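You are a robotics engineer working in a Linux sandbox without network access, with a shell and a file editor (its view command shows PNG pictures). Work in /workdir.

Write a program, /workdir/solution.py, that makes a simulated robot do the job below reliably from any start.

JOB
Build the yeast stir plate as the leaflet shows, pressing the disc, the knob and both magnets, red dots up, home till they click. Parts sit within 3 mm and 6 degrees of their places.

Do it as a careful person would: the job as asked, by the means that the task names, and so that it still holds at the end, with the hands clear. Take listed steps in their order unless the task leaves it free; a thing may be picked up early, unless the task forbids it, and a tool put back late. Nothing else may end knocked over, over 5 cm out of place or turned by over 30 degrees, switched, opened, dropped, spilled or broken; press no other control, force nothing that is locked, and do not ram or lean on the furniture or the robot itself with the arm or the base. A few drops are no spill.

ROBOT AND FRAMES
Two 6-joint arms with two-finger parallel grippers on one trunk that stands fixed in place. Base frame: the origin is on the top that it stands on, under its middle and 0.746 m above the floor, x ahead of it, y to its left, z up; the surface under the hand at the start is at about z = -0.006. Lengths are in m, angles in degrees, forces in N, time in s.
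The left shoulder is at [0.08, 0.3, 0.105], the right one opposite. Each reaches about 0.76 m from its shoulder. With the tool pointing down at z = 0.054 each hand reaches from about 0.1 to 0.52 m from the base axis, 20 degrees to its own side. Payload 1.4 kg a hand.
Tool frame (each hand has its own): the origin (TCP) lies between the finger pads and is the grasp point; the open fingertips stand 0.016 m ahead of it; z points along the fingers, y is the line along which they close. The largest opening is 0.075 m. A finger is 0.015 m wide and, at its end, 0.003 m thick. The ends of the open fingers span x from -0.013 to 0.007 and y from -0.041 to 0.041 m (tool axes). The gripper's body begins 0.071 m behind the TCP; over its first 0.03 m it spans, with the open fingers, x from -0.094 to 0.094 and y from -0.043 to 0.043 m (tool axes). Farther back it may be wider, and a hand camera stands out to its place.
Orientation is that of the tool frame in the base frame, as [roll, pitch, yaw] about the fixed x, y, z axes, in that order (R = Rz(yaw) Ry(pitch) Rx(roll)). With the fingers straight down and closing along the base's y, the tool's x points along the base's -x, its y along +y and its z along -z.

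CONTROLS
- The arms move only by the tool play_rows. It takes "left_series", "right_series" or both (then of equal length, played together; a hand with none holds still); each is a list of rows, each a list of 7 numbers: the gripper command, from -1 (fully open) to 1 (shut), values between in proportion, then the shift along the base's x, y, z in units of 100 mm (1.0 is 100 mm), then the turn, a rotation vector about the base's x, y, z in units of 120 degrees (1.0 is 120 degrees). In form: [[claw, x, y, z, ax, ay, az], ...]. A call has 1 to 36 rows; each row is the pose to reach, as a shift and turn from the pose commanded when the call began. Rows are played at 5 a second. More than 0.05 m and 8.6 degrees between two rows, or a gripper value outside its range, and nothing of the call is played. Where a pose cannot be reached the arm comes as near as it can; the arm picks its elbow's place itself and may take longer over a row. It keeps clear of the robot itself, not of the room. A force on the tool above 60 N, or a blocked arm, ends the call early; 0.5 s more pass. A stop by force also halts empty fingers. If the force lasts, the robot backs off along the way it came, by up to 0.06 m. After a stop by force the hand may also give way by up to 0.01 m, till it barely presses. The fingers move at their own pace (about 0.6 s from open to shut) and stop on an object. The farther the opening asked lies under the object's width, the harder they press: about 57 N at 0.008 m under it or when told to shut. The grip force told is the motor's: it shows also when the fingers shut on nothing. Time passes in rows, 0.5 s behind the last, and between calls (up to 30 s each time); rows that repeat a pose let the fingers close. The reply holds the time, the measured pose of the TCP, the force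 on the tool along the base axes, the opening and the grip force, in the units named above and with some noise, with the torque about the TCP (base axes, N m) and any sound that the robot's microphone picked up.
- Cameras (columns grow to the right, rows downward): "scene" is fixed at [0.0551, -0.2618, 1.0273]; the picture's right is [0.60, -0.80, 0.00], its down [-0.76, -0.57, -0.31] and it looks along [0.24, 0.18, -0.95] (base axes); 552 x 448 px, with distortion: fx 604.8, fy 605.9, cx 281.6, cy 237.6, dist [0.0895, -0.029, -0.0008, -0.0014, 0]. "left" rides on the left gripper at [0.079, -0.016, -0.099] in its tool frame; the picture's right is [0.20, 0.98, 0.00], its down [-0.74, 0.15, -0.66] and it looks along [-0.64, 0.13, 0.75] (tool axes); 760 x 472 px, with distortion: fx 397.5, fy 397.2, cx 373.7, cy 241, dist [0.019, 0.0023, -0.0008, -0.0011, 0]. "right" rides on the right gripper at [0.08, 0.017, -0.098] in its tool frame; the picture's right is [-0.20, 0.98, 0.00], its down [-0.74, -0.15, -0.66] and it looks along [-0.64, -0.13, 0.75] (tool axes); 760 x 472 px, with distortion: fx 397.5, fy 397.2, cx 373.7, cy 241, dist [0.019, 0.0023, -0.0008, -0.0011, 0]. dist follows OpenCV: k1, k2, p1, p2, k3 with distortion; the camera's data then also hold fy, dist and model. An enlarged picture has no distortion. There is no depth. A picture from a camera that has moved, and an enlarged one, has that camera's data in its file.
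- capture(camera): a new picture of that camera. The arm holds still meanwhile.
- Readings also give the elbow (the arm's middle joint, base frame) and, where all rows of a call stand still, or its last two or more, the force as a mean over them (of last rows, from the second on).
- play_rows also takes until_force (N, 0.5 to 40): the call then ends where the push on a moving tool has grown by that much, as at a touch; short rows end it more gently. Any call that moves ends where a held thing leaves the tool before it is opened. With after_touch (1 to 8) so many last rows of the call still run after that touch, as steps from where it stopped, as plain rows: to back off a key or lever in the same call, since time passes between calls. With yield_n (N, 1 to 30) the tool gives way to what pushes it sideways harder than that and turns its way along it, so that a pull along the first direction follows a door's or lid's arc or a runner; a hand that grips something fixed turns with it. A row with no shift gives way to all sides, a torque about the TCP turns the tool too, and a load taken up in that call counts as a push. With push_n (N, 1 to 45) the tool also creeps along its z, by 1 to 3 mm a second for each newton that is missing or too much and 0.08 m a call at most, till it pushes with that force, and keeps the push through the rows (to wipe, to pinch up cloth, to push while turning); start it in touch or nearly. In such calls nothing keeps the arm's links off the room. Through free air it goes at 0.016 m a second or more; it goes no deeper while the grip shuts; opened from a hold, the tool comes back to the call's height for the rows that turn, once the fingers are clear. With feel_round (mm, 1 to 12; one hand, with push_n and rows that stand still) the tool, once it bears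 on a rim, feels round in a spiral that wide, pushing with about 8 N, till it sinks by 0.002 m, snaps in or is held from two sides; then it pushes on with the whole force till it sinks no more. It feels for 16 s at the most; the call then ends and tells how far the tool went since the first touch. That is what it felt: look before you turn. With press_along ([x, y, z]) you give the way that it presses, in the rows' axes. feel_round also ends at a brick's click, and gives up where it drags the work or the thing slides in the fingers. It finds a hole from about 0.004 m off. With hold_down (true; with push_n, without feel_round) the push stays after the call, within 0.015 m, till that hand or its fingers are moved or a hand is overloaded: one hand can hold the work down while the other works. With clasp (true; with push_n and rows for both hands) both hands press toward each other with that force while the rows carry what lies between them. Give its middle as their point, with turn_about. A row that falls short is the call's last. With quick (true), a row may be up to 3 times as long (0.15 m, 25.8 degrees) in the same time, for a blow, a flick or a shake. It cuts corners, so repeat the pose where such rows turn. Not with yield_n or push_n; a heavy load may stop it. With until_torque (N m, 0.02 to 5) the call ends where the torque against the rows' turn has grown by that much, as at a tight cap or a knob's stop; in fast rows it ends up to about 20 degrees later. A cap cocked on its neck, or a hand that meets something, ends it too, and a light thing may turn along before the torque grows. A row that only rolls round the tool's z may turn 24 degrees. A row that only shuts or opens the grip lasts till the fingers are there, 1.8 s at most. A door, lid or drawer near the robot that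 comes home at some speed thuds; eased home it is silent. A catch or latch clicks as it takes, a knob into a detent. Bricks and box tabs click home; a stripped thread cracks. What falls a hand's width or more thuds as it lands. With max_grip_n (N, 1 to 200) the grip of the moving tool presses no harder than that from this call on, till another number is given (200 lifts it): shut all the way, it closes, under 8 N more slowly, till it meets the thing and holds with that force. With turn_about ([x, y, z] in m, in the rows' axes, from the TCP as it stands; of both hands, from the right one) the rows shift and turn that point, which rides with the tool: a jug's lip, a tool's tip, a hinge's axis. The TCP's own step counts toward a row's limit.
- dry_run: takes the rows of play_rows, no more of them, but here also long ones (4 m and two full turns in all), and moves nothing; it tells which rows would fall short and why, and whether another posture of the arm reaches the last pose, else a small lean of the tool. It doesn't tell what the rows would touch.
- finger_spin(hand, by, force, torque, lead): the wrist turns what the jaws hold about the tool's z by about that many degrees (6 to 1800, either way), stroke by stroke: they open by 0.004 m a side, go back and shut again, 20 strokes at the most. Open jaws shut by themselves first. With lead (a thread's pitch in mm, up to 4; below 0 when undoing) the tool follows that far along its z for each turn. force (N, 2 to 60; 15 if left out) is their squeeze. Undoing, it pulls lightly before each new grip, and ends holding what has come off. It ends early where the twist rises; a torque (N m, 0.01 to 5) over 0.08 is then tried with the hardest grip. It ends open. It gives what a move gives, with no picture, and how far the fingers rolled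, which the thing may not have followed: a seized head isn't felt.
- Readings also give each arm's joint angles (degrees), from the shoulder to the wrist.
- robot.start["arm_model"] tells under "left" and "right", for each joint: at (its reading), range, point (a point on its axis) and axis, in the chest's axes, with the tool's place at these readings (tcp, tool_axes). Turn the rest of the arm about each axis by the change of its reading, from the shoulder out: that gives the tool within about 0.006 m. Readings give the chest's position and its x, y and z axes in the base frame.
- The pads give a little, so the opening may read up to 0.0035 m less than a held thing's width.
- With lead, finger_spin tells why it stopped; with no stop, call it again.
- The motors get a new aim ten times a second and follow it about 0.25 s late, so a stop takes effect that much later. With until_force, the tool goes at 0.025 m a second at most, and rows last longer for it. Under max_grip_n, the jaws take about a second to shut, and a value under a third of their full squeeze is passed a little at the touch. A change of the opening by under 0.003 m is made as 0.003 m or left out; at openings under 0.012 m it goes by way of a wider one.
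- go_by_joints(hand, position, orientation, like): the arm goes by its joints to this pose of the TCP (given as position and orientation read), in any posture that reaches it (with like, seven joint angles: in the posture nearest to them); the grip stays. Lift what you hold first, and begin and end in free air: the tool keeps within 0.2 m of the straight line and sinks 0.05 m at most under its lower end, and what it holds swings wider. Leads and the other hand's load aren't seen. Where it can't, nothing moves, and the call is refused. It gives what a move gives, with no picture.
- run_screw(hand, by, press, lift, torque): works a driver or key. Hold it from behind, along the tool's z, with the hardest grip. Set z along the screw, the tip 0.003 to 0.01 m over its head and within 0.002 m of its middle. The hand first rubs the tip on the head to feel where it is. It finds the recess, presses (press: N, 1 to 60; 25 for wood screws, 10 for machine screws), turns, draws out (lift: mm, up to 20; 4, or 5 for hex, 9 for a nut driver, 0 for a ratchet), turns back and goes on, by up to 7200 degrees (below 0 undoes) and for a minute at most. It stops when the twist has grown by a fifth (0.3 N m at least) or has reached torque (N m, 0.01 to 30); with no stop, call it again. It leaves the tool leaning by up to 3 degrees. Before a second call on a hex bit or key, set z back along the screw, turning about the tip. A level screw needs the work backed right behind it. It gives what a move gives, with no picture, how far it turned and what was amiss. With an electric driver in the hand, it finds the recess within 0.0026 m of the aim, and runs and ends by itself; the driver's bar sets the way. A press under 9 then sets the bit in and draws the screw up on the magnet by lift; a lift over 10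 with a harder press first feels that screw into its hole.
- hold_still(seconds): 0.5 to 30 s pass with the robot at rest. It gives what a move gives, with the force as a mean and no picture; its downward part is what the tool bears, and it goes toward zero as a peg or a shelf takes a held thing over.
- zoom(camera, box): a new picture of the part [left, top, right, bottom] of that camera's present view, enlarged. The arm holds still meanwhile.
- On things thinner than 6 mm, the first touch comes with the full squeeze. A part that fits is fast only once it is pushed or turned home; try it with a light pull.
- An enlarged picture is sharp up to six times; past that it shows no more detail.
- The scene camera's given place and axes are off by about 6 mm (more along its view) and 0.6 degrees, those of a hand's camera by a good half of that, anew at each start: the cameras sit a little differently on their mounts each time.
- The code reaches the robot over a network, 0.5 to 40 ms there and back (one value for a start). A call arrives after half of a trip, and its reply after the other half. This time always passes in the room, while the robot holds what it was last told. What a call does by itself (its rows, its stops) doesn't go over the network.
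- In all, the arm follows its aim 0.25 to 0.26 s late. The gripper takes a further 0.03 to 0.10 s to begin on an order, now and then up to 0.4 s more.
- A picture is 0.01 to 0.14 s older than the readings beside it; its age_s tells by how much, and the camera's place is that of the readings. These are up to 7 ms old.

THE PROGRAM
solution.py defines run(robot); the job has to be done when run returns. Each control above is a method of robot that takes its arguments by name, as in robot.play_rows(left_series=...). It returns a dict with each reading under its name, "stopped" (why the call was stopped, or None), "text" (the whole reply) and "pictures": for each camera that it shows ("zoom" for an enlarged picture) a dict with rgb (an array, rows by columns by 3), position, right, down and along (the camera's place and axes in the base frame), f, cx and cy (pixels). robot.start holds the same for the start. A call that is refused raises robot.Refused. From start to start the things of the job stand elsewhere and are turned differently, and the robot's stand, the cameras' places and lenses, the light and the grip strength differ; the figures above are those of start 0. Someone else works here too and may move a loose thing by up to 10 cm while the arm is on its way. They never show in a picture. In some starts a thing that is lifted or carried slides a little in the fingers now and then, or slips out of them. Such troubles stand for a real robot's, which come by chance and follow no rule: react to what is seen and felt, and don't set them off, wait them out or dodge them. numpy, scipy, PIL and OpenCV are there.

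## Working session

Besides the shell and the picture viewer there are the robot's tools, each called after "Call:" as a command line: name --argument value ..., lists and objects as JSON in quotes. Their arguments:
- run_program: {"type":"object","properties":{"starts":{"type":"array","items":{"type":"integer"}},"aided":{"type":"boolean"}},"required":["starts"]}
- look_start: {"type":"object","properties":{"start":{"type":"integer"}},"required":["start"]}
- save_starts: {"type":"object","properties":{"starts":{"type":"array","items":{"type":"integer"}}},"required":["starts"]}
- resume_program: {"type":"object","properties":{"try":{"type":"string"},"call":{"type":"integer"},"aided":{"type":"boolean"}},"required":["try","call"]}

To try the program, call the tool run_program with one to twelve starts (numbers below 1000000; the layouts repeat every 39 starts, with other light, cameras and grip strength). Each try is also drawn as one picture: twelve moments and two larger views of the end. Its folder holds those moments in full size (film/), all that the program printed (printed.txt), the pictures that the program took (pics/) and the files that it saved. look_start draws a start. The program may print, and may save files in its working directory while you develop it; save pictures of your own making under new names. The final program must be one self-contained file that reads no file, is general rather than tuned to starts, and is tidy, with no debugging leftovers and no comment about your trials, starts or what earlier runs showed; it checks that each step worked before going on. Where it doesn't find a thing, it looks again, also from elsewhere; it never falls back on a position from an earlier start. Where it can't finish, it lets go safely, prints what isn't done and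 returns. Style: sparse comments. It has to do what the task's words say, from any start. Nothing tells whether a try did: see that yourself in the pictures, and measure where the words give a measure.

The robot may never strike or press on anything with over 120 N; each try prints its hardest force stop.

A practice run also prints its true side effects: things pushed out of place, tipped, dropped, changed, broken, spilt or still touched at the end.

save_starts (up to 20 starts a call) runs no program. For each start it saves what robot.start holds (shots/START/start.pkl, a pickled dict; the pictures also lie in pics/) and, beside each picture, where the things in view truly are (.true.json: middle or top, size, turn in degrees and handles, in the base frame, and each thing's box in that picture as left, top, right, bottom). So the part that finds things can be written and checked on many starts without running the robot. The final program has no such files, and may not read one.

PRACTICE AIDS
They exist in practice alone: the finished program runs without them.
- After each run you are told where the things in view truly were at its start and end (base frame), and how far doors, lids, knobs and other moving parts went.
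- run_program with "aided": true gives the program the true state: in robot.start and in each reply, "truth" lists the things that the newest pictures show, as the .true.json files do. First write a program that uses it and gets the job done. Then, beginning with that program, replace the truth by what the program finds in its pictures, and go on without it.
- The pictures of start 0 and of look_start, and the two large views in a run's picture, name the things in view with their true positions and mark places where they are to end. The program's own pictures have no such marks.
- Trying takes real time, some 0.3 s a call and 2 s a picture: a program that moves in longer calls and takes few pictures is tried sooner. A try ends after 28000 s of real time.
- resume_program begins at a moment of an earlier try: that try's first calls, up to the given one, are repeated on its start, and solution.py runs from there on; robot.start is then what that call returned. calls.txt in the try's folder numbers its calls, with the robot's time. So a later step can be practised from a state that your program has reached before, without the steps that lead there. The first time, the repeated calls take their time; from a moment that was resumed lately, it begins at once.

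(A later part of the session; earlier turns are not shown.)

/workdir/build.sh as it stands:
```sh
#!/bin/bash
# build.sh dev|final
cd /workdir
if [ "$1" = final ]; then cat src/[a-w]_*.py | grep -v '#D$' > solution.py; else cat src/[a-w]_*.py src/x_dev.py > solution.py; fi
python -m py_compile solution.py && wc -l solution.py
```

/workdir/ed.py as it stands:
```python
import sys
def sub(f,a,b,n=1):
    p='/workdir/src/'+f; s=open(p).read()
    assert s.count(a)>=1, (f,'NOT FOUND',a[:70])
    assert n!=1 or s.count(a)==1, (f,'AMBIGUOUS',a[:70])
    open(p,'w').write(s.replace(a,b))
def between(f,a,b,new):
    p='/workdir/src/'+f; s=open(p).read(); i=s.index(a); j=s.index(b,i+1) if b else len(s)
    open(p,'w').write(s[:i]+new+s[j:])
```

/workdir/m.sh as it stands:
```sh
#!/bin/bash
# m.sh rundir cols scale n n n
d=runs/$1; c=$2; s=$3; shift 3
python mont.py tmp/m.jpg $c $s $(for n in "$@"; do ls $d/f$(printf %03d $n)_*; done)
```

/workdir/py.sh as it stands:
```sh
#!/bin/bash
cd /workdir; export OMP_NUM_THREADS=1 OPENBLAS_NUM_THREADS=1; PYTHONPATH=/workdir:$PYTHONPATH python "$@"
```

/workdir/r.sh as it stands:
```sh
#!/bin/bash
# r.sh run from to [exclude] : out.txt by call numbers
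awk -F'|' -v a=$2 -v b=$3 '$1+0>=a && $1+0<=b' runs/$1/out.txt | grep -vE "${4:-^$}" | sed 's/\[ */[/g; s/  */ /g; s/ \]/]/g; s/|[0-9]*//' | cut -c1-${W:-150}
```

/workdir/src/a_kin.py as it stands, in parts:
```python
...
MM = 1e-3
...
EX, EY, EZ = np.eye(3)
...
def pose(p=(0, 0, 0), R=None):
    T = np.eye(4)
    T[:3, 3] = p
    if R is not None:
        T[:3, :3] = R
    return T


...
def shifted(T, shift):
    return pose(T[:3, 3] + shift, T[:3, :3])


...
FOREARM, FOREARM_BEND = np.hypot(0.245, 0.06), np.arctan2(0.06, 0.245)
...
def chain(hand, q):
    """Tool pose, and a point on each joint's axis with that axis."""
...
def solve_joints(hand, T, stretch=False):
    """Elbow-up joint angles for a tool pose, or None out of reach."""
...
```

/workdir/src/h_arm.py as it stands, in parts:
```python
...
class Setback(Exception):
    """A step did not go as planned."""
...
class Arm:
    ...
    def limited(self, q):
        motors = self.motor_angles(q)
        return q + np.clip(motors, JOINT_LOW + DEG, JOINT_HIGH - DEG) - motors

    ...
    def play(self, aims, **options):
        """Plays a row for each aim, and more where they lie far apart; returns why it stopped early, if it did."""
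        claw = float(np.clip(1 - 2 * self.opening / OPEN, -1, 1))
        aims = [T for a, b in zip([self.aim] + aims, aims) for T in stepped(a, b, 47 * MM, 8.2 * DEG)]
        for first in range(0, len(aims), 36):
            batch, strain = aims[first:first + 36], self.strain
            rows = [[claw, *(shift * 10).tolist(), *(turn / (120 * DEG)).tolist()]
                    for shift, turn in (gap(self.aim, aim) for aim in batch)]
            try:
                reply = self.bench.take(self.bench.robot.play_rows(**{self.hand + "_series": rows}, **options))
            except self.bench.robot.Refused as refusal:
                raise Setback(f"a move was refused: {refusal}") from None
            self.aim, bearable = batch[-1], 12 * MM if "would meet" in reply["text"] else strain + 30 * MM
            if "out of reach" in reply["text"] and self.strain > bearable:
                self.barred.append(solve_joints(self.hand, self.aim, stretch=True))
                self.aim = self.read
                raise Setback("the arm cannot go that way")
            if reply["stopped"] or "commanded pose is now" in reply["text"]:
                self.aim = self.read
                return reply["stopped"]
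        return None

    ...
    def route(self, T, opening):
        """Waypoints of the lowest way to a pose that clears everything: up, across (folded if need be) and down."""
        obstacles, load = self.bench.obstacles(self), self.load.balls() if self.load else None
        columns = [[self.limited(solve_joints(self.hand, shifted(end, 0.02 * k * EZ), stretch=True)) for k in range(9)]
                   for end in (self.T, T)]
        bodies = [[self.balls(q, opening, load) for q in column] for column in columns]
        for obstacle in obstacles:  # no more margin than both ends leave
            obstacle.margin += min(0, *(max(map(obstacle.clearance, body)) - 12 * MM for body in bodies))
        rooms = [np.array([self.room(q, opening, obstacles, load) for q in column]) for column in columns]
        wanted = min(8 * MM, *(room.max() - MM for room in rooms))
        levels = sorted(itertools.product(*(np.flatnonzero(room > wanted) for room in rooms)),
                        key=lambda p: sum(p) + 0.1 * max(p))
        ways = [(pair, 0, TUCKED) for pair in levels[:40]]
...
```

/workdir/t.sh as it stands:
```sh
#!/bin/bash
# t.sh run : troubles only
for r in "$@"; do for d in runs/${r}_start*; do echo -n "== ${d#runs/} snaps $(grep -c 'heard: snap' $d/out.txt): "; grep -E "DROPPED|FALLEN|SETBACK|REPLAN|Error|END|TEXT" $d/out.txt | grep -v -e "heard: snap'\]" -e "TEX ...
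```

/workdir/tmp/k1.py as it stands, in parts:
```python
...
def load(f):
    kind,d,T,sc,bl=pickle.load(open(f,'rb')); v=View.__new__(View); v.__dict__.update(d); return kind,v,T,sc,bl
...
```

```bash
cd /workdir && cat src/a_kin.py | sed -n 1,160p; python - <<'E'
import pickle
s=pickle.load(open('/workdir/shots/0/start.pkl','rb'))
for j in s['arm_model']['right']['joints'] if 'joints' in s['arm_model']['right'] else [s['arm_model']['right']]: print(j)
E
W=200 ./r.sh 050_start178 98 125 'low|press|feel|fit f|magnet f|held' | head -30
```

```text
import copy
import itertools
import re
import time
from collections import namedtuple
from contextlib import suppress
from functools import partial

import cv2
import numpy as np
from scipy import ndimage, optimize
from scipy.spatial import ConvexHull
from scipy.spatial.distance import cdist
from scipy.spatial.transform import Rotation

MM = 1e-3
DEG = np.pi / 180
EX, EY, EZ = np.eye(3)
HANDS = ("left", "right")


# ---------------------------------------------------------------- geometry

def unit(v):
    v = np.asarray(v, float)
    return v / np.maximum(np.linalg.norm(v, axis=-1, keepdims=True), 1e-12)


def norm(v):
    return float(np.linalg.norm(v))


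def rot(vector):
    return cv2.Rodrigues(np.asarray(vector, float).reshape(3, 1))[0]


def rotvec(R):
    return Rotation.from_matrix(R).as_rotvec()


def pose(p=(0, 0, 0), R=None):
    T = np.eye(4)
    T[:3, 3] = p
    if R is not None:
        T[:3, :3] = R
    return T


def spin(angle, axis=EZ):
    return pose(R=rot(axis * angle))


def flat_pose(x, y, z, yaw):
    return pose((x, y, z), rot(EZ * yaw))


def inv(T):
    return pose(-T[:3, :3].T @ T[:3, 3], T[:3, :3].T)


def apply(T, points):
    return np.asarray(points, float) @ T[:3, :3].T + T[:3, 3]


def shifted(T, shift):
    return pose(T[:3, 3] + shift, T[:3, :3])


def yaw_of(T):
    return np.arctan2(T[1, 0], T[0, 0])


def wrap(angle, period=2 * np.pi):
    return (angle + period / 2) % period - period / 2


def angle_between(a, b):
    return float(np.arccos(np.clip(unit(a) @ unit(b), -1, 1)))


def gap(A, B):
    """Shift and turn, in base axes, that lead from pose A to pose B."""
    return B[:3, 3] - A[:3, 3], rotvec(B[:3, :3] @ A[:3, :3].T)


def blend(A, B, t):
    shift, turn = gap(A, B)
    return pose(A[:3, 3] + t * shift, rot(t * turn) @ A[:3, :3])


def stepped(A, B, step, angle):
    """Poses that lead from A to B in steps no longer than that."""
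    shift, turn = gap(A, B)
    count = int(max(norm(shift) / step, norm(turn) / angle)) + 1
    return [blend(A, B, (k + 1) / count) for k in range(count)]


# -------------------------------------------------------------- kinematics

ARM_BASE = {"left": np.array([0.06, 0.3, 0.105]), "right": np.array([0.06, -0.3, 0.105])}
SHOULDER, UPPER_ARM, WRIST_LINK = 0.02, 0.264, 0.074
FOREARM, FOREARM_BEND = np.hypot(0.245, 0.06), np.arctan2(0.06, 0.245)
WRIST_TO_TCP = np.array([0.044, 0, 0.1663])
TOOL_AT_ZERO = np.array([[0, 0, 1], [0, 1, 0], [-1, 0, 0.]])
JOINT_LOW = np.radians([-148, -88, -74, -88, -88, -118])
JOINT_HIGH = np.radians([148, 118, 85, 88, 88, 118])
JOINT_SPRINGS = np.array([80, 80, 80, 13, 13, 13])  # N m per radian


def read_pose(reply, hand):
    return pose(reply[hand + "_position"],
                Rotation.from_euler("xyz", reply[hand + "_orientation"], degrees=True).as_matrix())


def chain(hand, q):
    """Tool pose, and a point on each joint's axis with that axis."""
    R1 = rot(EZ * q[0])
    out, side = R1[:, 0], R1[:, 1]
    shoulder = ARM_BASE[hand] + SHOULDER * out
    elbow = shoulder + UPPER_ARM * (np.sin(q[1]) * out + np.cos(q[1]) * EZ)
    slope = q[1] + q[2] - FOREARM_BEND
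    knuckle = elbow + FOREARM * (np.cos(slope) * out - np.sin(slope) * EZ)
    R4 = R1 @ rot(EY * (q[1] + q[2] + q[3]))
    wrist = knuckle + WRIST_LINK * R4[:, 0]
    R = R4 @ rot(-EZ * q[4]) @ rot(EX * q[5]) @ TOOL_AT_ZERO
    points = np.array([ARM_BASE[hand], shoulder, elbow, knuckle, wrist, wrist])
    axes = np.array([EZ, side, side, side, -R4[:, 2], R[:, 2]])
    return pose(wrist + R @ WRIST_TO_TCP, R), points, axes


def solve_joints(hand, T, stretch=False):
    """Elbow-up joint angles for a tool pose, or None out of reach."""
    R = T[:3, :3]
    w = T[:3, 3] - R @ WRIST_TO_TCP - ARM_BASE[hand]
    q0 = np.arctan2(w[1], w[0])
    M = rot(-EZ * q0) @ R @ TOOL_AT_ZERO.T
    pitch = np.arctan2(-M[2, 0], M[0, 0])
    r = np.hypot(w[0], w[1]) - SHOULDER - WRIST_LINK * np.cos(pitch)
    z = w[2] + WRIST_LINK * np.sin(pitch)
    d = min(np.hypot(r, z), UPPER_ARM + FOREARM - 1e-6 * stretch)
    if not 0.05 < d < UPPER_ARM + FOREARM:
        return None
    q1 = np.arctan2(r, z) - np.arccos((UPPER_ARM ** 2 + d * d - FOREARM ** 2) / (2 * UPPER_ARM * d))
    inner = np.arccos((UPPER_ARM ** 2 + FOREARM ** 2 - d * d) / (2 * UPPER_ARM * FOREARM))
    q2 = np.pi / 2 - inner + FOREARM_BEND
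    return np.array([q0, q1, q2, wrap(pitch - q1 - q2), -np.arcsin(np.clip(M[1, 0], -1, 1)),
                     np.arctan2(-M[1, 2], M[1, 1])])


def joint_margin(q):
    return -1.0 if q is None else float(np.minimum(q - JOINT_LOW, JOINT_HIGH - q).min())


def pointing_down(yaw, tilt=0.0):
    """Tool axes with the fingers down; a tilt above 0 swings them away from the camera's side."""
    return rot(EZ * yaw) @ np.diag([-1.0, 1, -1]) @ rot(-EY * tilt)
{'at': [0.36, 26.47, 0.0, 72.68, 82.86, 89.81, 0.27], 'range': [[-148.0, 173.0], [-88.0, 118.0], [0.0, 0.0], [2.0, 175.0], [-88.0, 88.0], [2.0, 178.0], [-118.0, 118.0]], 'point': [[0.06, -0.3, -0.0409], [0.08, -0.2998, 0.0], [0.08, -0.2998, 0.0], [0.1977, -0.2991, 0.2364], [0.4491, -0.2975, 0.2566], [0.486, -0.2973, 0.1813], [0.4453, -0.2975, 0.1474]], 'axis': [[0.0, 0.0, 1.0], [-0.0063, 1.0, 0.0], [0.0, 0.0, 0.0], [-0.0063, 1.0, 0.0], [-0.0063, 1.0, 0.0], [-0.9994, -0.0063, 0.0351], [-0.0351, 0.0031, -0.9994]], 'slides': [False, False, False, False, False, False, False], 'tcp': [0.3967, -0.2971, 0.018], 'tool_axes': [[-0.9994, -0.0015, 0.0351], [-0.0014, 1.0, 0.0031], [-0.0351, 0.0031, -0.9994]]}
101 released 6.0 0.1 [-3.49 0.49 -11.39]
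105 SEATED board [0.19 0.06 0.19] [0.08 0.08 0.14] False
105 FIT fan right 2.956 24.0
106 arrived left [-1.92 0.89 1.08] [0.21 0.02 -0.04]
108 TEXT ['right hand out of reach, approached as far as the arm can: row 3 (row 3: the arm would meet the other arm; short by 0.021 m and 1.0 degrees)']
108 SETBACK the arm cannot go that way
111 TEXT ['right hand out of reach, approached as far as the arm can: row 3 (row 3: joint 4 at its end (1 is at the shoulder); short by 0.007 m and 0.0 degrees)']
111 transfer fan 12 25 0.898
111 CARRY fan left 3.303 [0.23 0.1 -0.01]
113 arrived right [-1.26 -3.73 -7.13] [-0.15 1.27 0.54]
114 arrived left [-1.52 -0.77 2.32] [-0.02 -0.1 0.08]
115 pick fan [-3.98 -0.83 0.24] [0. -0. -0.22]
118 pick fan [-3.44 -1.62 0.74] [0. 0. -0.19]
123 width 63.2 63.752 [-0.1 -0.73 0.06]
```

```bash
cd /workdir && cat > tmp/e1.py <<'E'
from ed import *
sub('a_kin.py','''def solve_joints(hand, T, stretch=False):
    """Elbow-up joint angles for a tool pose, or None out of reach."""''','''def solve_joints(hand, T, stretch=False, spare=0.0):
    """Elbow-up joint angles for a tool pose. Out of reach: None, or those that stretch toward it but for the spare."""''')
sub('a_kin.py','UPPER_ARM + FOREARM - 1e-6 * stretch)','UPPER_ARM + FOREARM - 1e-6 * stretch - spare)')
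sub('h_arm.py','''        columns = [[self.limited(solve_joints(self.hand, shifted(end, 0.02 * k * EZ), stretch=True)) for k in range(9)]
                   for end in (self.T, T)]''','''        columns = [[self.limited(solve_joints(self.hand, shifted(end, 0.02 * k * EZ), True, min(k, 3) * 2.5 * MM))
                    for k in range(9)] for end in (self.T, T)]''')
E
./py.sh tmp/e1.py; W=200 ./r.sh 050_start201 505 580 'low|press|feel|magnet f|held' | head -70;  W=200 ./r.sh 050_start198 36 55 'low|press|feel|magnet f|held' | head -30; W=200 ./r.sh 050_start202 158 175 'low|press|feel|magnet f|held' | grep state
```

```text
505 drag [-64.41 -0.54 0.01] [-2.78 0.04 2.29] [2.9 -0.3 -0.7]
506 drag [-76.16 -0.61 0.45] [-2.78 0.04 2.29] [5.1 0.6 -1.1]
507 drag [-87.9 -1.36 -0.02] [-2.78 0.04 2.29] [4.5 1. -1.1]
508 drag [-99.83 -0.35 -0.] [-2.78 0.04 2.3] [2.4 0.2 -1.]
509 drag [-111.75 -0.82 0.52] [-2.78 0.04 2.3] [3.4 0.9 -1.3]
510 drag [-123. -0.9 1.22] [-2.78 0.04 2.3] [2.6 1.1 -0.7]
510 dragged [-123.09 -1.44 -2.14] [2.6 1.1 -0.7]
514 fit f174 knob 0.19 n26 0.0
514 fit f175 knob 0.43 n54 0.0
515 fit f176 knob 0.10 n14 0.0
515 fit f177 knob 0.43 n59 0.0
516 register right
516 fit f178 knob 0.10 n13 0.0
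516 fit f179 knob 0.24 n32 0.0
516 fit f180 knob 0.81 n112 0.265
516 state s=0.949 z=-8.0 case@440,-164 top@429,-185 fan@428,-185 block@364,62 board@407,-224 disc@428,-185 knob?@656,-132 magnet@416,-178 magnet@441,-192
516 SETBACK the knob is not where it was
519 arrived right [-0. 1.01 0.47] [-0.03 -0.01 0.01]
528 register scene
528 fit f181 case 0.84 n466 1.0
528 fit f182 block 0.90 n212 0.0
528 fit f183 knob 0.21 n29 0.0
528 fit f184 knob 0.23 n33 0.0
528 fit f185 knob 0.93 n131 1.0
528 state s=0.949 z=-8.0 case@440,-164 top@429,-185 fan@428,-185 block@364,62 board@407,-224 disc@428,-185 knob@781,-114 magnet@416,-178 magnet@441,-192
528 dragging 12584 (array([0.8 , -0.12, 0.]), 71, 50)
528 DRAG knob right 10.725 [-0.12 0.03 0.]
529 arrived right [0.17 0.63 -3.72] [-0.12 0.07 0.21]
530 fit f186 knob 0.88 n108 0.0
536 TEXT ['right hand out of reach, approached as far as the arm can: row 2 (row 2: the arm is stretched; short by 0.003 m and 0.0 degrees)']
538 TEXT ['right hand out of reach, approached as far as the arm can: row 1 (row 1: the arm is stretched; short by 0.003 m and 0.0 degrees)']
541 TEXT ['right hand out of reach, approached as far as the arm can: row 1 (row 1: the arm is stretched; short by 0.004 m and 0.0 degrees)']
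543 TEXT ['right hand out of reach, approached as far as the arm can: row 1 (row 1: the arm is stretched; short by 0.004 m and 0.0 degrees)']
546 TEXT ['right hand out of reach, approached as far as the arm can: row 1 (row 1: the arm is stretched; short by 0.003 m and 0.0 degrees)']
549 TEXT ['right hand out of reach, approached as far as the arm can: row 2 (row 2: the arm is stretched; short by 0.004 m and 0.0 degrees)']
551 TEXT ['right hand out of reach, approached as far as the arm can: row 1 (row 1: the arm is stretched; short by 0.003 m and 0.0 degrees)']
553 TEXT ['right hand out of reach, approached as far as the arm can: row 1 (row 1: the arm is stretched; short by 0.003 m and 0.0 degrees)']
555 drag [0.52 0.05 0.5] [38.98 11.4 -28.27] [6.2 -0.1 0.3]
556 drag [-10.71 2.01 -3.48] [38.98 11.4 -28.27] [5.8 -0.1 0.5]
557 drag [-21.97 4.77 -4.76] [38.98 11.4 -25.84] [12.8 1.4 -2.4]
558 drag [-34.92 8.2 -4.99] [38.98 11.4 -22.51] [6.3 1. -0.3]
559 drag [-46.66 10.16 -4.23] [38.98 11.4 -19.02] [12.6 1.6 -2.3]
560 drag [-59.63 14.48 -7.64] [38.98 11.4 -16.06] [7.1 0.9 -0.7]
561 drag [-73.52 18.58 -8.62] [38.98 11.4 -10.71] [9.5 0.9 -2.3]
562 drag [-84.63 21.36 -3.09] [38.98 11.4 -4.68] [3.4 0.3 -0.2]
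563 drag [-95.42 24.53 -0.47] [38.98 11.4 -2.51] [6.8 1.1 -2.6]
564 drag [-107.32 27.1 0.08] [38.98 11.4 -2.19] [2.8 0.4 -1.1]
565 drag [-117.99 29.59 0.19] [38.98 11.4 -2.19] [4.4 0.8 -1.3]
565 dragged [-115.45 30.93 -4.32] [4.4 0.8 -1.3]
569 fit f187 knob 0.58 n75 0.618
569 fit f188 knob 0.92 n116 0.75
569 dragging 12012 (array([0.76, -0.08, 0.]), 56, -90)
569 DRAG knob right 8.066 [-0.12 -0.03 0.]
570 arrived right [-38.1 -11.39 5.35] [0.48 0.4 0.4]
571 fit f189 knob 0.95 n130 1.0
37 fingers right 0.778 [0.6 0.24 -0.15]
37 transfer case 34 25 1.188
37 CARRY case right 1.383 [0.24 -0. -0.01]
38 arrived right [2.24 -1.47 -0.26] [0.01 -0.32 -0.2]
39 fit f032 case 0.18 n45 0.611
39 fit f033 case 0.22 n54 0.778
39 fit f034 case 0.18 n45 0.611
40 fit f035 case 0.15 n37 0.526
40 fit f036 case 0.19 n44 0.824
40 fit f037 case 0.15 n37 0.526
41 register right
41 fit f038 top 0.80 n212 1.0
41 fit f039 block 0.73 n132 1.0
41 fit f040 case 0.38 n110 1.0
41 state s=1.051 z=-7.0 case?@174,-23 top@235,-254 fan@239,295 block@319,151 board@319,151 disc@407,352 knob@355,-218 magnet@423,-39 magnet@386,122
41 SETBACK the case is not where it was
44 arrived right [0.38 0.88 -0.76] [0.05 0.29 -0.07]
53 register scene
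53 fit f041 case 0.12 n55 0.551
53 fit f042 case 0.17 n83 0.51
53 fit f043 case 0.12 n55 0.551
53 fit f044 top 0.96 n306 1.0
53 fit f045 fan 0.85 n252 1.0
53 fit f046 block 0.73 n268 1.0
53 fit f047 disc 0.90 n163 1.0
53 fit f048 knob 0.89 n133 1.0
53 fit f051 case 0.88 n424 1.0
53 state s=1.051 z=-7.0 case@174,44 top@235,-254 fan@239,295 block@319,151 board@319,151 disc@407,352 knob@355,-218 magnet@424,-38 magnet@393,133
53 FIT board left 4.429 -12.0
54 arrived left [-0.13 0.16 -0.4] [-0.29 -0.08 0.36]
162 state s=0.998 z=1.3 case@284,30 top@485,-336 fan@258,32 block@289,204 board@212,35 disc?@240,339 knob@386,-83 magnet@107,50 magnet@350,241
174 state s=0.998 z=1.3 case@284,30 top@485,-336 fan@258,32 block@288,204 board@212,35 disc@271,281 knob@386,-83 magnet@108,49 magnet@350,241
```

```bash
cd /workdir && cat > tmp/e1.py <<'E'
from ed import *
sub('h_arm.py','''            if "out of reach" in reply["text"] and self.strain > bearable:
                self.barred.append(solve_joints(self.hand, self.aim, stretch=True))
                self.aim = self.read
                raise Setback("the arm cannot go that way")
''','''            if "out of reach" in reply["text"]:
                nearest = solve_joints(self.hand, self.aim, stretch=True)
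                self.aim = chain(self.hand, nearest)[0]
                if self.strain > bearable:
                    self.barred.append(nearest)
                    self.aim = self.read
                    raise Setback("the arm cannot go that way")
''')
E
./py.sh tmp/e1.py; ./build.sh dev; W=200 ./r.sh 050_start201 470 505 'zzz' | head -70; ./m.sh 050_start201 3 1 171 172 173 186
```

```text
2852 solution.py
470 low [0.08 0.1 0.88] 1.882 [1.4 -0.8 0.6]
471 low [0.37 -0.2 0.66] 3.466 [2.6 0.6 2.5]
472 low [0.47 -0.29 0.46] 5.066 [4.5 0.6 5.1]
473 low [0.47 0.1 0.36] 6.764 [6.1 0.2 7.]
474 low [0.47 0.29 0.06] 8.263 [6.4 2. 7.1]
474 lowered [0.47 0.29 0.06] [6.4 2. 7.1]
477 released 18.0 0.321 [-0.62 -0.08 -14.5]
480 fit f171 case 0.85 n278 1.0
481 SEATED top [-0.1 0.13 0.24] [0.25 -0.08 0.09] False
481 fit f172 top 0.86 n208 0.979
481 dragging 12012 (array([0.79, -0.13, 0.01]), 68, 65)
481 DRAG knob right 9.052 [-0.12 0. 0.]
482 arrived right [0.78 1.09 4.81] [-0.24 -0.09 -0.11]
483 fit f173 knob 0.91 n123 0.278
487 low [-0.12 0.43 7.98] 1.563 [1.3 1. -0.5]
488 low [0.01 0.14 8.17] 2.835 [1.9 0.3 0.8]
489 low [0.11 0.44 7.86] 3.611 [-0.8 0. 0.4]
490 low [0.56 -0.16 6.39] 3.215 [-3.3 0.8 -0.1]
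491 low [0.48 0.24 3.95] 1.861 [-11.5 -1. 1.5]
492 low [0.51 -0.05 4.15] 3.136 [-2.5 -1.1 1.1]
493 low [-0.14 -0.63 4.82] 4.883 [-10. -1.7 0.6]
494 low [-0.44 0.64 3.5] 4.646 [-11.5 -1.4 2.3]
495 low [0.86 -1.84 3.57] 5.801 [-14.7 -1.7 2.6]
496 low [0.58 0.24 3.97] 7.274 [-3.1 0.1 1.1]
497 low [0.87 -0.14 3.32] 7.705 [-6.6 -0.6 1.6]
498 low [0.3 -0.85 2.85] 8.317 [-11.7 -2.3 3.]
499 low [0.1 0.54 3.36] 9.903 [-1.5 -0.1 1.2]
499 lowered [0.1 0.54 3.36] [-1.5 -0.1 1.2]
500 drag [-1.68 0.91 -13.24] [-2.78 0.04 -30.06] [-8.3 -1.2 2.4]
501 drag [-16.68 0.16 -15.63] [-2.78 0.04 -20.79] [4.9 1. -0.2]
502 drag [-30.07 -0.05 -11.8] [-2.78 0.04 -9.85] [6.5 1. -0.7]
503 drag [-41.94 -0.81 -4.23] [-2.78 0.04 -1.59] [5.5 1.3 -1.1]
504 drag [-53.19 0.11 -1.31] [-2.78 0.04 1.37] [4.6 -0.1 -1.5]
505 drag [-64.41 -0.54 0.01] [-2.78 0.04 2.29] [2.9 -0.3 -0.7]
```

Call:
run_program --starts '[240,279,318,217,213,208,205,206,207,209,210,211]'

```text
start 240: the program ran to its end; ended at 888 s after 831 calls; force stops 0; side effects: none; picture: runs/051_start240/film.png
truly, at the start (base frame, m): stir plate case middle [0.452, -0.162, 0.014], turned 152.0 degrees; speed board middle [0.374, 0.064, 0.014], turned -43.0 degrees; fan middle [0.173, 0.022, 0.002], turned -131.0 degrees; stir plate top middle [0.59, 0.017, 0.0], turned 98.0 degrees; magnet disc middle [0.287, -0.029, -0.004], turned 35.0 degrees; magnet middle [0.243, 0.12, -0.004], turned 143.0 degrees; magnet middle [0.314, -0.094, -0.004], turned 87.0 degrees; speed knob middle [0.784, -0.123, 0.0], turned -27.0 degrees; leaflet middle [0.51, 0.273, 0.118], turned -22.0 degrees; slotted block middle [0.374, 0.064, -0.002], turned -43.0 degrees
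truly, at the end (base frame, m): stir plate case middle [0.452, -0.16, 0.014], turned 152.0 degrees; speed board middle [0.42, -0.22, 0.014], turned -28.0 degrees; stir plate top middle [0.441, -0.181, 0.042], turned -28.0 degrees; magnet disc middle [0.441, -0.18, 0.023], turned 152.0 degrees; magnet middle [0.429, -0.174, 0.031], turned 154.0 degrees; speed knob middle [0.482, -0.104, 0.029], turned 120.0 degrees; leaflet middle [0.51, 0.273, 0.118], turned -22.0 degrees; slotted block middle [0.374, 0.064, -0.002], turned -43.0 degrees; dried wort tub middle [-0.128, 0.451, 0.065], turned -11.0 degrees
The stir plate is built.

start 279: the program ran to its end; ended at 780 s after 728 calls; force stops 0; side effects: none; picture: runs/051_start279/film.png
truly, at the start (base frame, m): stir plate case middle [0.452, -0.162, 0.014], turned 152.0 degrees; speed board middle [0.374, 0.064, 0.014], turned -43.0 degrees; fan middle [0.173, 0.022, 0.002], turned -131.0 degrees; stir plate top middle [0.59, 0.017, 0.0], turned 98.0 degrees; magnet disc middle [0.287, -0.029, -0.004], turned 35.0 degrees; magnet middle [0.243, 0.12, -0.004], turned 143.0 degrees; magnet middle [0.314, -0.094, -0.004], turned 87.0 degrees; speed knob middle [0.784, -0.123, 0.0], turned -27.0 degrees; leaflet middle [0.51, 0.273, 0.118], turned -22.0 degrees; slotted block middle [0.374, 0.064, -0.002], turned -43.0 degrees
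truly, at the end (base frame, m): stir plate case middle [0.452, -0.162, 0.014], turned 152.0 degrees; speed board middle [0.419, -0.221, 0.014], turned -28.0 degrees; stir plate top middle [0.441, -0.183, 0.042], turned -28.0 degrees; magnet disc middle [0.441, -0.183, 0.023], turned 152.0 degrees; magnet middle [0.429, -0.177, 0.031], turned 151.0 degrees; speed knob middle [0.482, -0.105, 0.029], turned 100.0 degrees; leaflet middle [0.51, 0.273, 0.118], turned -22.0 degrees; slotted block middle [0.374, 0.064, -0.002], turned -43.0 degrees
The stir plate is built.

start 318: the program ran to its end; ended at 884 s after 795 calls; force stops 0; side effects: none; picture: runs/051_start318/film.png
truly, at the start (base frame, m): stir plate case middle [0.452, -0.162, 0.014], turned 152.0 degrees; speed board middle [0.374, 0.064, 0.014], turned -43.0 degrees; fan middle [0.173, 0.022, 0.002], turned -131.0 degrees; stir plate top middle [0.59, 0.017, 0.0], turned 98.0 degrees; magnet disc middle [0.287, -0.029, -0.004], turned 35.0 degrees; magnet middle [0.243, 0.12, -0.004], turned 143.0 degrees; magnet middle [0.314, -0.094, -0.004], turned 87.0 degrees; speed knob middle [0.784, -0.123, 0.0], turned -27.0 degrees; leaflet middle [0.51, 0.273, 0.118], turned -22.0 degrees; slotted block middle [0.374, 0.064, -0.002], turned -43.0 degrees
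truly, at the end (base frame, m): stir plate case middle [0.452, -0.162, 0.014], turned 152.0 degrees; speed board middle [0.419, -0.222, 0.014], turned -28.0 degrees; stir plate top middle [0.44, -0.182, 0.042], turned -28.0 degrees; magnet disc middle [0.44, -0.183, 0.023], turned 152.0 degrees; magnet middle [0.452, -0.189, 0.031], turned 152.0 degrees; speed knob middle [0.482, -0.105, 0.029], turned 78.0 degrees; leaflet middle [0.51, 0.273, 0.118], turned -22.0 degrees; slotted block middle [0.374, 0.064, -0.002], turned -43.0 degrees
The stir plate is built.

start 217: the program ran to its end; ended at 156 s after 139 calls; force stops 0; side effects: none; picture: runs/051_start217/film.png
truly, at the start (base frame, m): stir plate case middle [0.321, -0.171, 0.021], turned -52.0 degrees; speed board middle [0.194, -0.013, 0.02], turned -52.0 degrees; fan middle [0.29, 0.176, 0.006], turned -154.0 degrees; stir plate top middle [0.425, -0.405, 0.005], turned -178.0 degrees; magnet disc middle [0.298, 0.024, 0.0], turned 106.0 degrees; magnet middle [0.16, -0.183, 0.0], turned -85.0 degrees; magnet middle [0.191, -0.098, 0.0], turned 15.0 degrees; speed knob middle [0.194, -0.288, 0.004], turned -179.0 degrees; leaflet middle [0.567, -0.008, 0.122], turned -37.0 degrees; slotted block middle [0.194, -0.013, 0.002], turned -52.0 degrees
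truly, at the end (base frame, m): stir plate case middle [0.321, -0.171, 0.021], turned -52.0 degrees; speed board middle [0.381, -0.123, 0.02], turned -52.0 degrees; fan middle [0.29, 0.176, 0.006], turned -154.0 degrees; stir plate top middle [0.425, -0.405, 0.005], turned -178.0 degrees; magnet disc middle [0.298, 0.024, 0.0], turned 106.0 degrees; magnet middle [0.16, -0.183, 0.0], turned -85.0 degrees; magnet middle [0.191, -0.098, 0.0], turned 15.0 degrees; speed knob middle [0.194, -0.288, 0.004], turned -179.0 degrees; slotted block middle [0.195, -0.013, 0.002], turned -52.0 degrees; leaflet middle [0.567, -0.008, 0.122], turned -37.0 degrees
Not done: fan, disc, magnet, magnet, top, knob still to be put in (no free way for the arm).

start 213: the program ran to its end; ended at 774 s after 703 calls; force stops 0; side effects: none; picture: runs/051_start213/film.png
truly, at the start (base frame, m): stir plate case middle [0.489, 0.08, 0.02], turned 10.0 degrees; speed board middle [0.342, 0.041, 0.019], turned -16.0 degrees; fan middle [0.31, -0.095, 0.006], turned -117.0 degrees; stir plate top middle [0.68, -0.094, 0.004], turned 77.0 degrees; magnet disc middle [0.225, 0.118, 0.0], turned -31.0 degrees; magnet middle [0.471, -0.059, 0.0], turned 7.0 degrees; magnet middle [0.215, -0.12, 0.0], turned 106.0 degrees; speed knob middle [0.727, 0.043, 0.003], turned -145.0 degrees; slotted block middle [0.342, 0.041, 0.002], turned -16.0 degrees; leaflet middle [0.576, 0.346, 0.117], turned 1.0 degrees
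truly, at the end (base frame, m): stir plate case middle [0.406, 0.139, 0.02], turned 70.0 degrees; speed board middle [0.336, 0.166, 0.019], turned -111.0 degrees; fan middle [0.383, 0.148, 0.016], turned -110.0 degrees; stir plate top middle [0.382, 0.148, 0.05], turned 159.0 degrees; magnet middle [0.378, 0.134, 0.037], turned 84.0 degrees; magnet middle [0.388, 0.163, 0.037], turned -5.0 degrees; speed knob middle [0.472, 0.114, 0.035], turned -81.0 degrees; slotted block middle [0.342, 0.041, 0.002], turned -16.0 degrees; leaflet middle [0.576, 0.346, 0.117], turned 1.0 degrees
The stir plate is built.

start 208: the program ran to its end; ended at 621 s after 567 calls; force stops 0; side effects: none; picture: runs/051_start208/film.png
truly, at the start (base frame, m): stir plate case middle [0.421, -0.159, 0.021], turned 108.0 degrees; speed board middle [0.33, -0.011, 0.02], turned -3.0 degrees; fan middle [0.132, -0.063, 0.008], turned 18.0 degrees; stir plate top middle [0.705, -0.027, 0.006], turned 137.0 degrees; magnet disc middle [0.248, -0.193, 0.003], turned 142.0 degrees; magnet middle [0.238, 0.127, 0.002], turned 70.0 degrees; magnet middle [0.42, 0.049, 0.002], turned 117.0 degrees; speed knob middle [0.521, -0.036, 0.006], turned 100.0 degrees; leaflet middle [0.59, 0.277, 0.134], turned -7.0 degrees; slotted block middle [0.33, -0.011, 0.004], turned -3.0 degrees
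truly, at the end (base frame, m): stir plate case middle [0.421, -0.159, 0.021], turned 108.0 degrees; speed board middle [0.357, -0.179, 0.02], turned 108.0 degrees; fan middle [0.399, -0.167, 0.017], turned 18.0 degrees; stir plate top middle [0.399, -0.165, 0.048], turned -162.0 degrees; magnet disc middle [0.399, -0.167, 0.029], turned 108.0 degrees; magnet middle [0.395, -0.154, 0.036], turned 169.0 degrees; speed knob middle [0.482, -0.139, 0.035], turned 131.0 degrees; slotted block middle [0.33, -0.012, 0.004], turned -3.0 degrees; leaflet middle [0.589, 0.278, 0.134], turned -7.0 degrees
The stir plate is built.

start 205: the program ran to its end; ended at 594 s after 538 calls; force stops 0; side effects: none; picture: runs/051_start205/film.png
truly, at the start (base frame, m): stir plate case middle [0.266, -0.135, 0.024], turned -99.0 degrees; speed board middle [0.222, 0.004, 0.023], turned -81.0 degrees; fan middle [0.166, 0.237, 0.01], turned 76.0 degrees; stir plate top middle [0.27, -0.362, 0.009], turned 105.0 degrees; magnet disc middle [0.194, 0.133, 0.005], turned 163.0 degrees; magnet middle [0.397, 0.008, 0.005], turned -14.0 degrees; magnet middle [0.291, 0.045, 0.005], turned 53.0 degrees; speed knob middle [0.337, -0.518, 0.008], turned -118.0 degrees; leaflet middle [0.593, -0.16, 0.134], turned -77.0 degrees; slotted block middle [0.222, 0.004, 0.007], turned -81.0 degrees; dried wort tub middle [0.597, 0.592, 0.071], turned -87.0 degrees
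truly, at the end (base frame, m): stir plate case middle [0.266, -0.135, 0.024], turned -99.0 degrees; speed board middle [0.337, -0.147, 0.023], turned -99.0 degrees; stir plate top middle [0.291, -0.139, 0.053], turned 171.0 degrees; magnet middle [0.289, -0.153, 0.041], turned 49.0 degrees; speed knob middle [0.199, -0.124, 0.039], turned 142.0 degrees; slotted block middle [0.222, 0.004, 0.007], turned -81.0 degrees
The stir plate is built.

start 206: the program ran to its end; ended at 509 s after 463 calls; force stops 0; side effects: none; picture: runs/051_start206/film.png
truly, at the start (base frame, m): stir plate case middle [0.267, -0.107, 0.02], turned 99.0 degrees; speed board middle [0.376, 0.058, 0.019], turned -60.0 degrees; fan middle [0.263, 0.184, 0.007], turned -1.0 degrees; stir plate top middle [0.395, -0.315, 0.005], turned 67.0 degrees; magnet disc middle [0.461, -0.112, 0.001], turned 49.0 degrees; magnet middle [0.287, 0.003, 0.0], turned 9.0 degrees; magnet middle [0.444, 0.095, 0.0], turned 14.0 degrees; speed knob middle [0.321, -0.469, 0.004], turned 108.0 degrees; slotted block middle [0.376, 0.058, 0.003], turned -60.0 degrees; leaflet middle [0.644, -0.121, 0.133], turned -88.0 degrees; dried wort tub middle [0.622, 0.62, 0.069], turned -84.0 degrees
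truly, at the end (base frame, m): stir plate case middle [0.267, -0.107, 0.02], turned 99.0 degrees; speed board middle [0.195, -0.117, 0.019], turned -81.0 degrees; fan middle [0.243, -0.111, 0.017], turned -171.0 degrees; stir plate top middle [0.242, -0.11, 0.05], turned 99.0 degrees; magnet middle [0.245, -0.125, 0.037], turned 34.0 degrees; magnet middle [0.241, -0.096, 0.037], turned -111.0 degrees; speed knob middle [0.335, -0.096, 0.035], turned -155.0 degrees; slotted block middle [0.377, 0.059, 0.003], turned -60.0 degrees
The stir plate is built.

start 207: the program ran to its end; ended at 668 s after 629 calls; force stops 0; side effects: none; picture: runs/051_start207/film.png
truly, at the start (base frame, m): stir plate case middle [0.303, -0.135, 0.018], turned -73.0 degrees; speed board middle [0.421, -0.021, 0.017], turned -69.0 degrees; fan middle [0.141, 0.203, 0.005], turned 15.0 degrees; stir plate top middle [0.411, -0.307, 0.003], turned -23.0 degrees; magnet disc middle [0.396, 0.168, -0.001], turned -161.0 degrees; magnet middle [0.33, 0.141, -0.001], turned -104.0 degrees; magnet middle [0.386, 0.067, -0.001], turned 88.0 degrees; speed knob middle [0.313, -0.499, 0.003], turned 92.0 degrees; slotted block middle [0.421, -0.021, 0.001], turned -69.0 degrees; leaflet middle [0.622, 0.034, 0.131], turned -82.0 degrees; dried wort tub middle [0.578, 0.643, 0.067], turned -79.0 degrees
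truly, at the end (base frame, m): stir plate case middle [0.303, -0.135, 0.018], turned -73.0 degrees; speed board middle [0.374, -0.114, 0.017], turned 107.0 degrees; stir plate top middle [0.327, -0.128, 0.048], turned -163.0 degrees; magnet middle [0.333, -0.142, 0.036], turned -72.0 degrees; speed knob middle [0.237, -0.156, 0.034], turned 27.0 degrees
The stir plate is built.

start 209: the program ran to its end; ended at 652 s after 610 calls; force stops 0; side effects: none; picture: runs/051_start209/film.png
truly, at the start (base frame, m): stir plate case middle [0.169, -0.1, 0.019], turned -74.0 degrees; speed board middle [0.366, -0.083, 0.018], turned -117.0 degrees; fan middle [0.157, 0.057, 0.006], turned -149.0 degrees; stir plate top middle [0.242, -0.333, 0.004], turned -12.0 degrees; magnet disc middle [0.369, 0.082, 0.0], turned -70.0 degrees; magnet middle [0.457, -0.042, 0.0], turned 95.0 degrees; magnet middle [0.277, 0.135, 0.0], turned -15.0 degrees; speed knob middle [0.251, -0.462, 0.004], turned -173.0 degrees; leaflet middle [0.577, -0.25, 0.131], turned -110.0 degrees; slotted block middle [0.366, -0.083, 0.002], turned -117.0 degrees; dried wort tub middle [0.797, 0.409, 0.065], turned -104.0 degrees
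truly, at the end (base frame, m): stir plate case middle [0.169, -0.1, 0.019], turned -74.0 degrees; stir plate top middle [0.193, -0.094, 0.047], turned -164.0 degrees; speed knob middle [0.106, -0.118, 0.033], turned -14.0 degrees; slotted block middle [0.366, -0.083, 0.002], turned -117.0 degrees; leaflet middle [0.577, -0.25, 0.131], turned -110.0 degrees
The stir plate is built.

start 210: the program ran to its end; ended at 590 s after 568 calls; force stops 0; side effects: none; picture: runs/051_start210/film.png
truly, at the start (base frame, m): stir plate case middle [0.16, -0.021, 0.023], turned 153.0 degrees; speed board middle [0.353, 0.043, 0.021], turned -109.0 degrees; fan middle [0.417, -0.071, 0.009], turned 165.0 degrees; stir plate top middle [0.252, -0.263, 0.007], turned 127.0 degrees; magnet disc middle [0.251, 0.187, 0.003], turned -17.0 degrees; magnet middle [0.215, 0.121, 0.003], turned 120.0 degrees; magnet middle [0.342, -0.048, 0.003], turned -82.0 degrees; speed knob middle [0.461, -0.328, 0.007], turned 72.0 degrees; slotted block middle [0.353, 0.043, 0.005], turned -109.0 degrees; leaflet middle [0.585, -0.083, 0.123], turned -90.0 degrees; dried wort tub middle [0.73, 0.543, 0.068], turned -98.0 degrees
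truly, at the end (base frame, m): stir plate case middle [0.16, -0.021, 0.023], turned 153.0 degrees; speed board middle [0.127, -0.086, 0.021], turned 154.0 degrees; fan middle [0.148, -0.044, 0.019], turned -117.0 degrees; stir plate top middle [0.149, -0.043, 0.052], turned -27.0 degrees; magnet middle [0.161, -0.05, 0.04], turned 153.0 degrees; speed knob middle [0.191, 0.04, 0.038], turned -160.0 degrees; slotted block middle [0.352, 0.043, 0.005], turned -109.0 degrees
The stir plate is built.

start 211: the program ran to its end; ended at 600 s after 602 calls; force stops 0; side effects: none; picture: runs/051_start211/film.png
truly, at the start (base frame, m): stir plate case middle [0.255, -0.137, 0.017], turned -57.0 degrees; speed board middle [0.465, -0.059, 0.016], turned -81.0 degrees; fan middle [0.389, 0.1, 0.004], turned 172.0 degrees; stir plate top middle [0.262, -0.349, 0.002], turned 42.0 degrees; magnet disc middle [0.261, 0.096, -0.002], turned 138.0 degrees; magnet middle [0.418, -0.074, -0.002], turned -8.0 degrees; magnet middle [0.372, 0.017, -0.002], turned 3.0 degrees; speed knob middle [0.514, -0.401, 0.001], turned 111.0 degrees; slotted block middle [0.465, -0.059, 0.0], turned -81.0 degrees; leaflet middle [0.64, -0.047, 0.116], turned -83.0 degrees
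truly, at the end (base frame, m): stir plate case middle [0.255, -0.137, 0.017], turned -57.0 degrees; speed board middle [0.318, -0.097, 0.016], turned 123.0 degrees; stir plate top middle [0.277, -0.124, 0.047], turned -57.0 degrees; magnet middle [0.269, -0.11, 0.035], turned -149.0 degrees; magnet middle [0.285, -0.135, 0.035], turned -165.0 degrees; speed knob middle [0.196, -0.174, 0.033], turned 148.0 degrees
The stir plate is built.
```

```bash
cd /workdir && ./t.sh 051 | cut -c1-600
```

```text
== 051_start205 snaps 4: 538 END cpu 51.835;
== 051_start206 snaps 4: 463 END cpu 47.88;
== 051_start207 snaps 4: 629 END cpu 50.649;
== 051_start208 snaps 4: 567 END cpu 54.505;
== 051_start209 snaps 4: 264 RP magnet has moved;271 RP magnet has moved;344 RP magnet ?;610 END cpu 59.91;
== 051_start210 snaps 4: 127 SB fan ?;568 END cpu 52.336;
== 051_start211 snaps 4: 602 END cpu 49.515;
== 051_start213 snaps 4: 703 END cpu 57.316;
== 051_start217 snaps 0: 111 TEXT ['right OOR: row 33 (row 33: arm would meet other arm; short by 0.022 m and 0.0 d;111 SB arm cannot go that way;113 SB (suppressed) no free way for arm;114 TEXT ['left OOR: row 1 (row 1: arm would meet other arm; short by 0.009 m and 0.0 degr;114 SB arm cannot go that way;116 SB (suppressed) no free way for arm;117 TEXT ['left OOR: row 1 (row 1: arm would meet other arm; short by 0.01 m and 0.0 degre;117 SB arm cannot go that way;119 SB (suppressed) no free way for arm;120 TEXT ['left OOR: row 1 (row 1: arm would meet other arm; short by 0.011 m and 0.0 degr;1
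== 051_start240 snaps 4: 596 RP knob ?;602 TEXT ['right OOR: row 1 (row 1: arm is stretched; short by 0.003 m and 0.0 degrees)'];605 TEXT ['right OOR: row 1 (row 1: arm is stretched; short by 0.004 m and 0.0 degrees)'];607 TEXT ['right OOR: row 1 (row 1: arm is stretched; short by 0.004 m and 0.0 degrees)'];609 TEXT ['right OOR: row 2 (row 2: arm is stretched; short by 0.004 m and 0.0 degrees)'];609 SB hand does not get to its place;626 TEXT ['right OOR: row 3 (row 3: arm is stretched; short by 0.004 m and 0.0 degrees)'];629 TEXT ['right OOR: row 1 (row 1: arm is stretched; short by 0.004 m an
== 051_start279 snaps 4: 728 END cpu 54.534;
== 051_start318 snaps 4: 568 RP knob ?;645 RP knob has moved;795 END cpu 58.981;
```

```bash
cd /workdir && W=200 ./r.sh 051_start217 100 140 'low|press|feel|fit f|magnet f|held' | head -40; grep leaflet runs/051_start217/out.txt; ./t.sh 051 | grep 240
```

```text
105 register scene
105 state s=1.067 z=-8.5 case@329,-167 top@438,-392 fan:- block@198,-10 board@389,-118 disc:- knob@204,-286 magnet@197,-95 magnet@168,-181
106 arrived left [-1.58 0.84 -1.49] [0.24 0.21 -0.19]
107 register left
107 state s=1.067 z=-8.5 case@329,-167 top@438,-392 fan:- block@198,-10 board@389,-118 disc@301,29 knob?@204,-286 magnet@196,-95 magnet@168,-181
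108 arrived left [0.38 -0.37 -0.41] [-0.15 -0.06 0.06]
109 register left
109 state s=1.066 z=-8.0 case@329,-166 top@438,-391 fan@290,179 block@198,-10 board@388,-117 disc@300,29 knob?@203,-286 magnet@196,-95 magnet@167,-181
109 FIT fan right 2.938 24.0
110 arrived left [-1.54 -1.23 0.75] [0.21 0.1 -0.08]
111 TEXT ['right hand out of reach, approached as far as the arm can: row 33 (row 33: the arm would meet the other arm; short by 0.022 m and 0.0 degrees)']
111 SETBACK the arm cannot go that way
113 FIT fan right 3.625 24.0
114 TEXT ['left hand out of reach, approached as far as the arm can: row 1 (row 1: the arm would meet the other arm; short by 0.009 m and 0.0 degrees)']
114 SETBACK the arm cannot go that way
116 FIT fan right 3.872 24.0
117 TEXT ['left hand out of reach, approached as far as the arm can: row 1 (row 1: the arm would meet the other arm; short by 0.01 m and 0.0 degrees)']
117 SETBACK the arm cannot go that way
119 FIT fan right 3.648 24.0
120 TEXT ['left hand out of reach, approached as far as the arm can: row 1 (row 1: the arm would meet the other arm; short by 0.011 m and 0.0 degrees)']
120 SETBACK the arm cannot go that way
122 FIT fan right 4.434 24.0
123 TEXT ['left hand out of reach, approached as far as the arm can: row 1 (row 1: the arm would meet the other arm; short by 0.01 m and 0.0 degrees)']
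123 SETBACK the arm cannot go that way
125 FIT fan right 3.625 24.0
126 TEXT ['left hand out of reach, approached as far as the arm can: row 1 (row 1: the arm would meet the other arm; short by 0.01 m and 0.0 degrees)']
126 SETBACK the arm cannot go that way
128 FIT fan right 5.277 24.0
129 TEXT ['left hand out of reach, approached as far as the arm can: row 1 (row 1: the arm would meet the other arm; short by 0.011 m and 0.0 degrees)']
129 SETBACK the arm cannot go that way
131 FIT fan right 3.707 24.0
132 TEXT ['left hand out of reach, approached as far as the arm can: row 1 (row 1: the arm would meet the other arm; short by 0.01 m and 0.0 degrees)']
132 SETBACK the arm cannot go that way
134 FIT fan right 5.136 24.0
135 TEXT ['left hand out of reach, approached as far as the arm can: row 1 (row 1: the arm would meet the other arm; short by 0.01 m and 0.0 degrees)']
135 SETBACK the arm cannot go that way
137 SETBACK no free way for the arm
139 END cpu 29.237
0|0 leaflet scene [ 0.5  -0.09 -0.68  0.4 ] 0.937
3|5 leaflet scene [ 0.5  -0.09 -0.67  0.4 ] 0.939
15|12 leaflet scene [ 0.52 -0.09 -0.67  0.41] 0.94
16|12 leaflet scene [ 0.51 -0.09 -0.66  0.41] 0.941
== 051_start240 snaps 4: 596 RP knob ?;602 TEXT ['right OOR: row 1 (row 1: arm is stretched; short by 0.003 m and 0.0 degrees)'];605 TEXT ['right OOR: row 1 (row 1: arm is stretched; short by 0.004 m and 0.0 degrees)'];607 TEXT ['right OOR: row 1 (row 1: arm is stretched; short by 0.004 m and 0.0 degrees)'];609 TEXT ['right OOR: row 2 (row 2: arm is stretched; short by 0.004 m and 0.0 degrees)'];609 SB hand does not get to its place;626 TEXT ['right OOR: row 3 (row 3: arm is stretched; short by 0.004 m and 0.0 degrees)'];629 TEXT ['right OOR: row 1 (row 1: arm is stretched; short by 0.004 m and 0.0 degrees)'];632 TEXT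 ['right OOR: row 1 (row 1: arm is stretched; short by 0.003 m and 0.0 degrees)'];633 TEXT ['right OOR: row 2 (row 2: arm is stretched; short by 0.004 m and 0.0 degrees)'];634 SB hand does not get to its place;652 TEXT ['right OOR: row 2 (row 2: arm is stretched; short by 0.004 m and 0.0 degrees)'];
```

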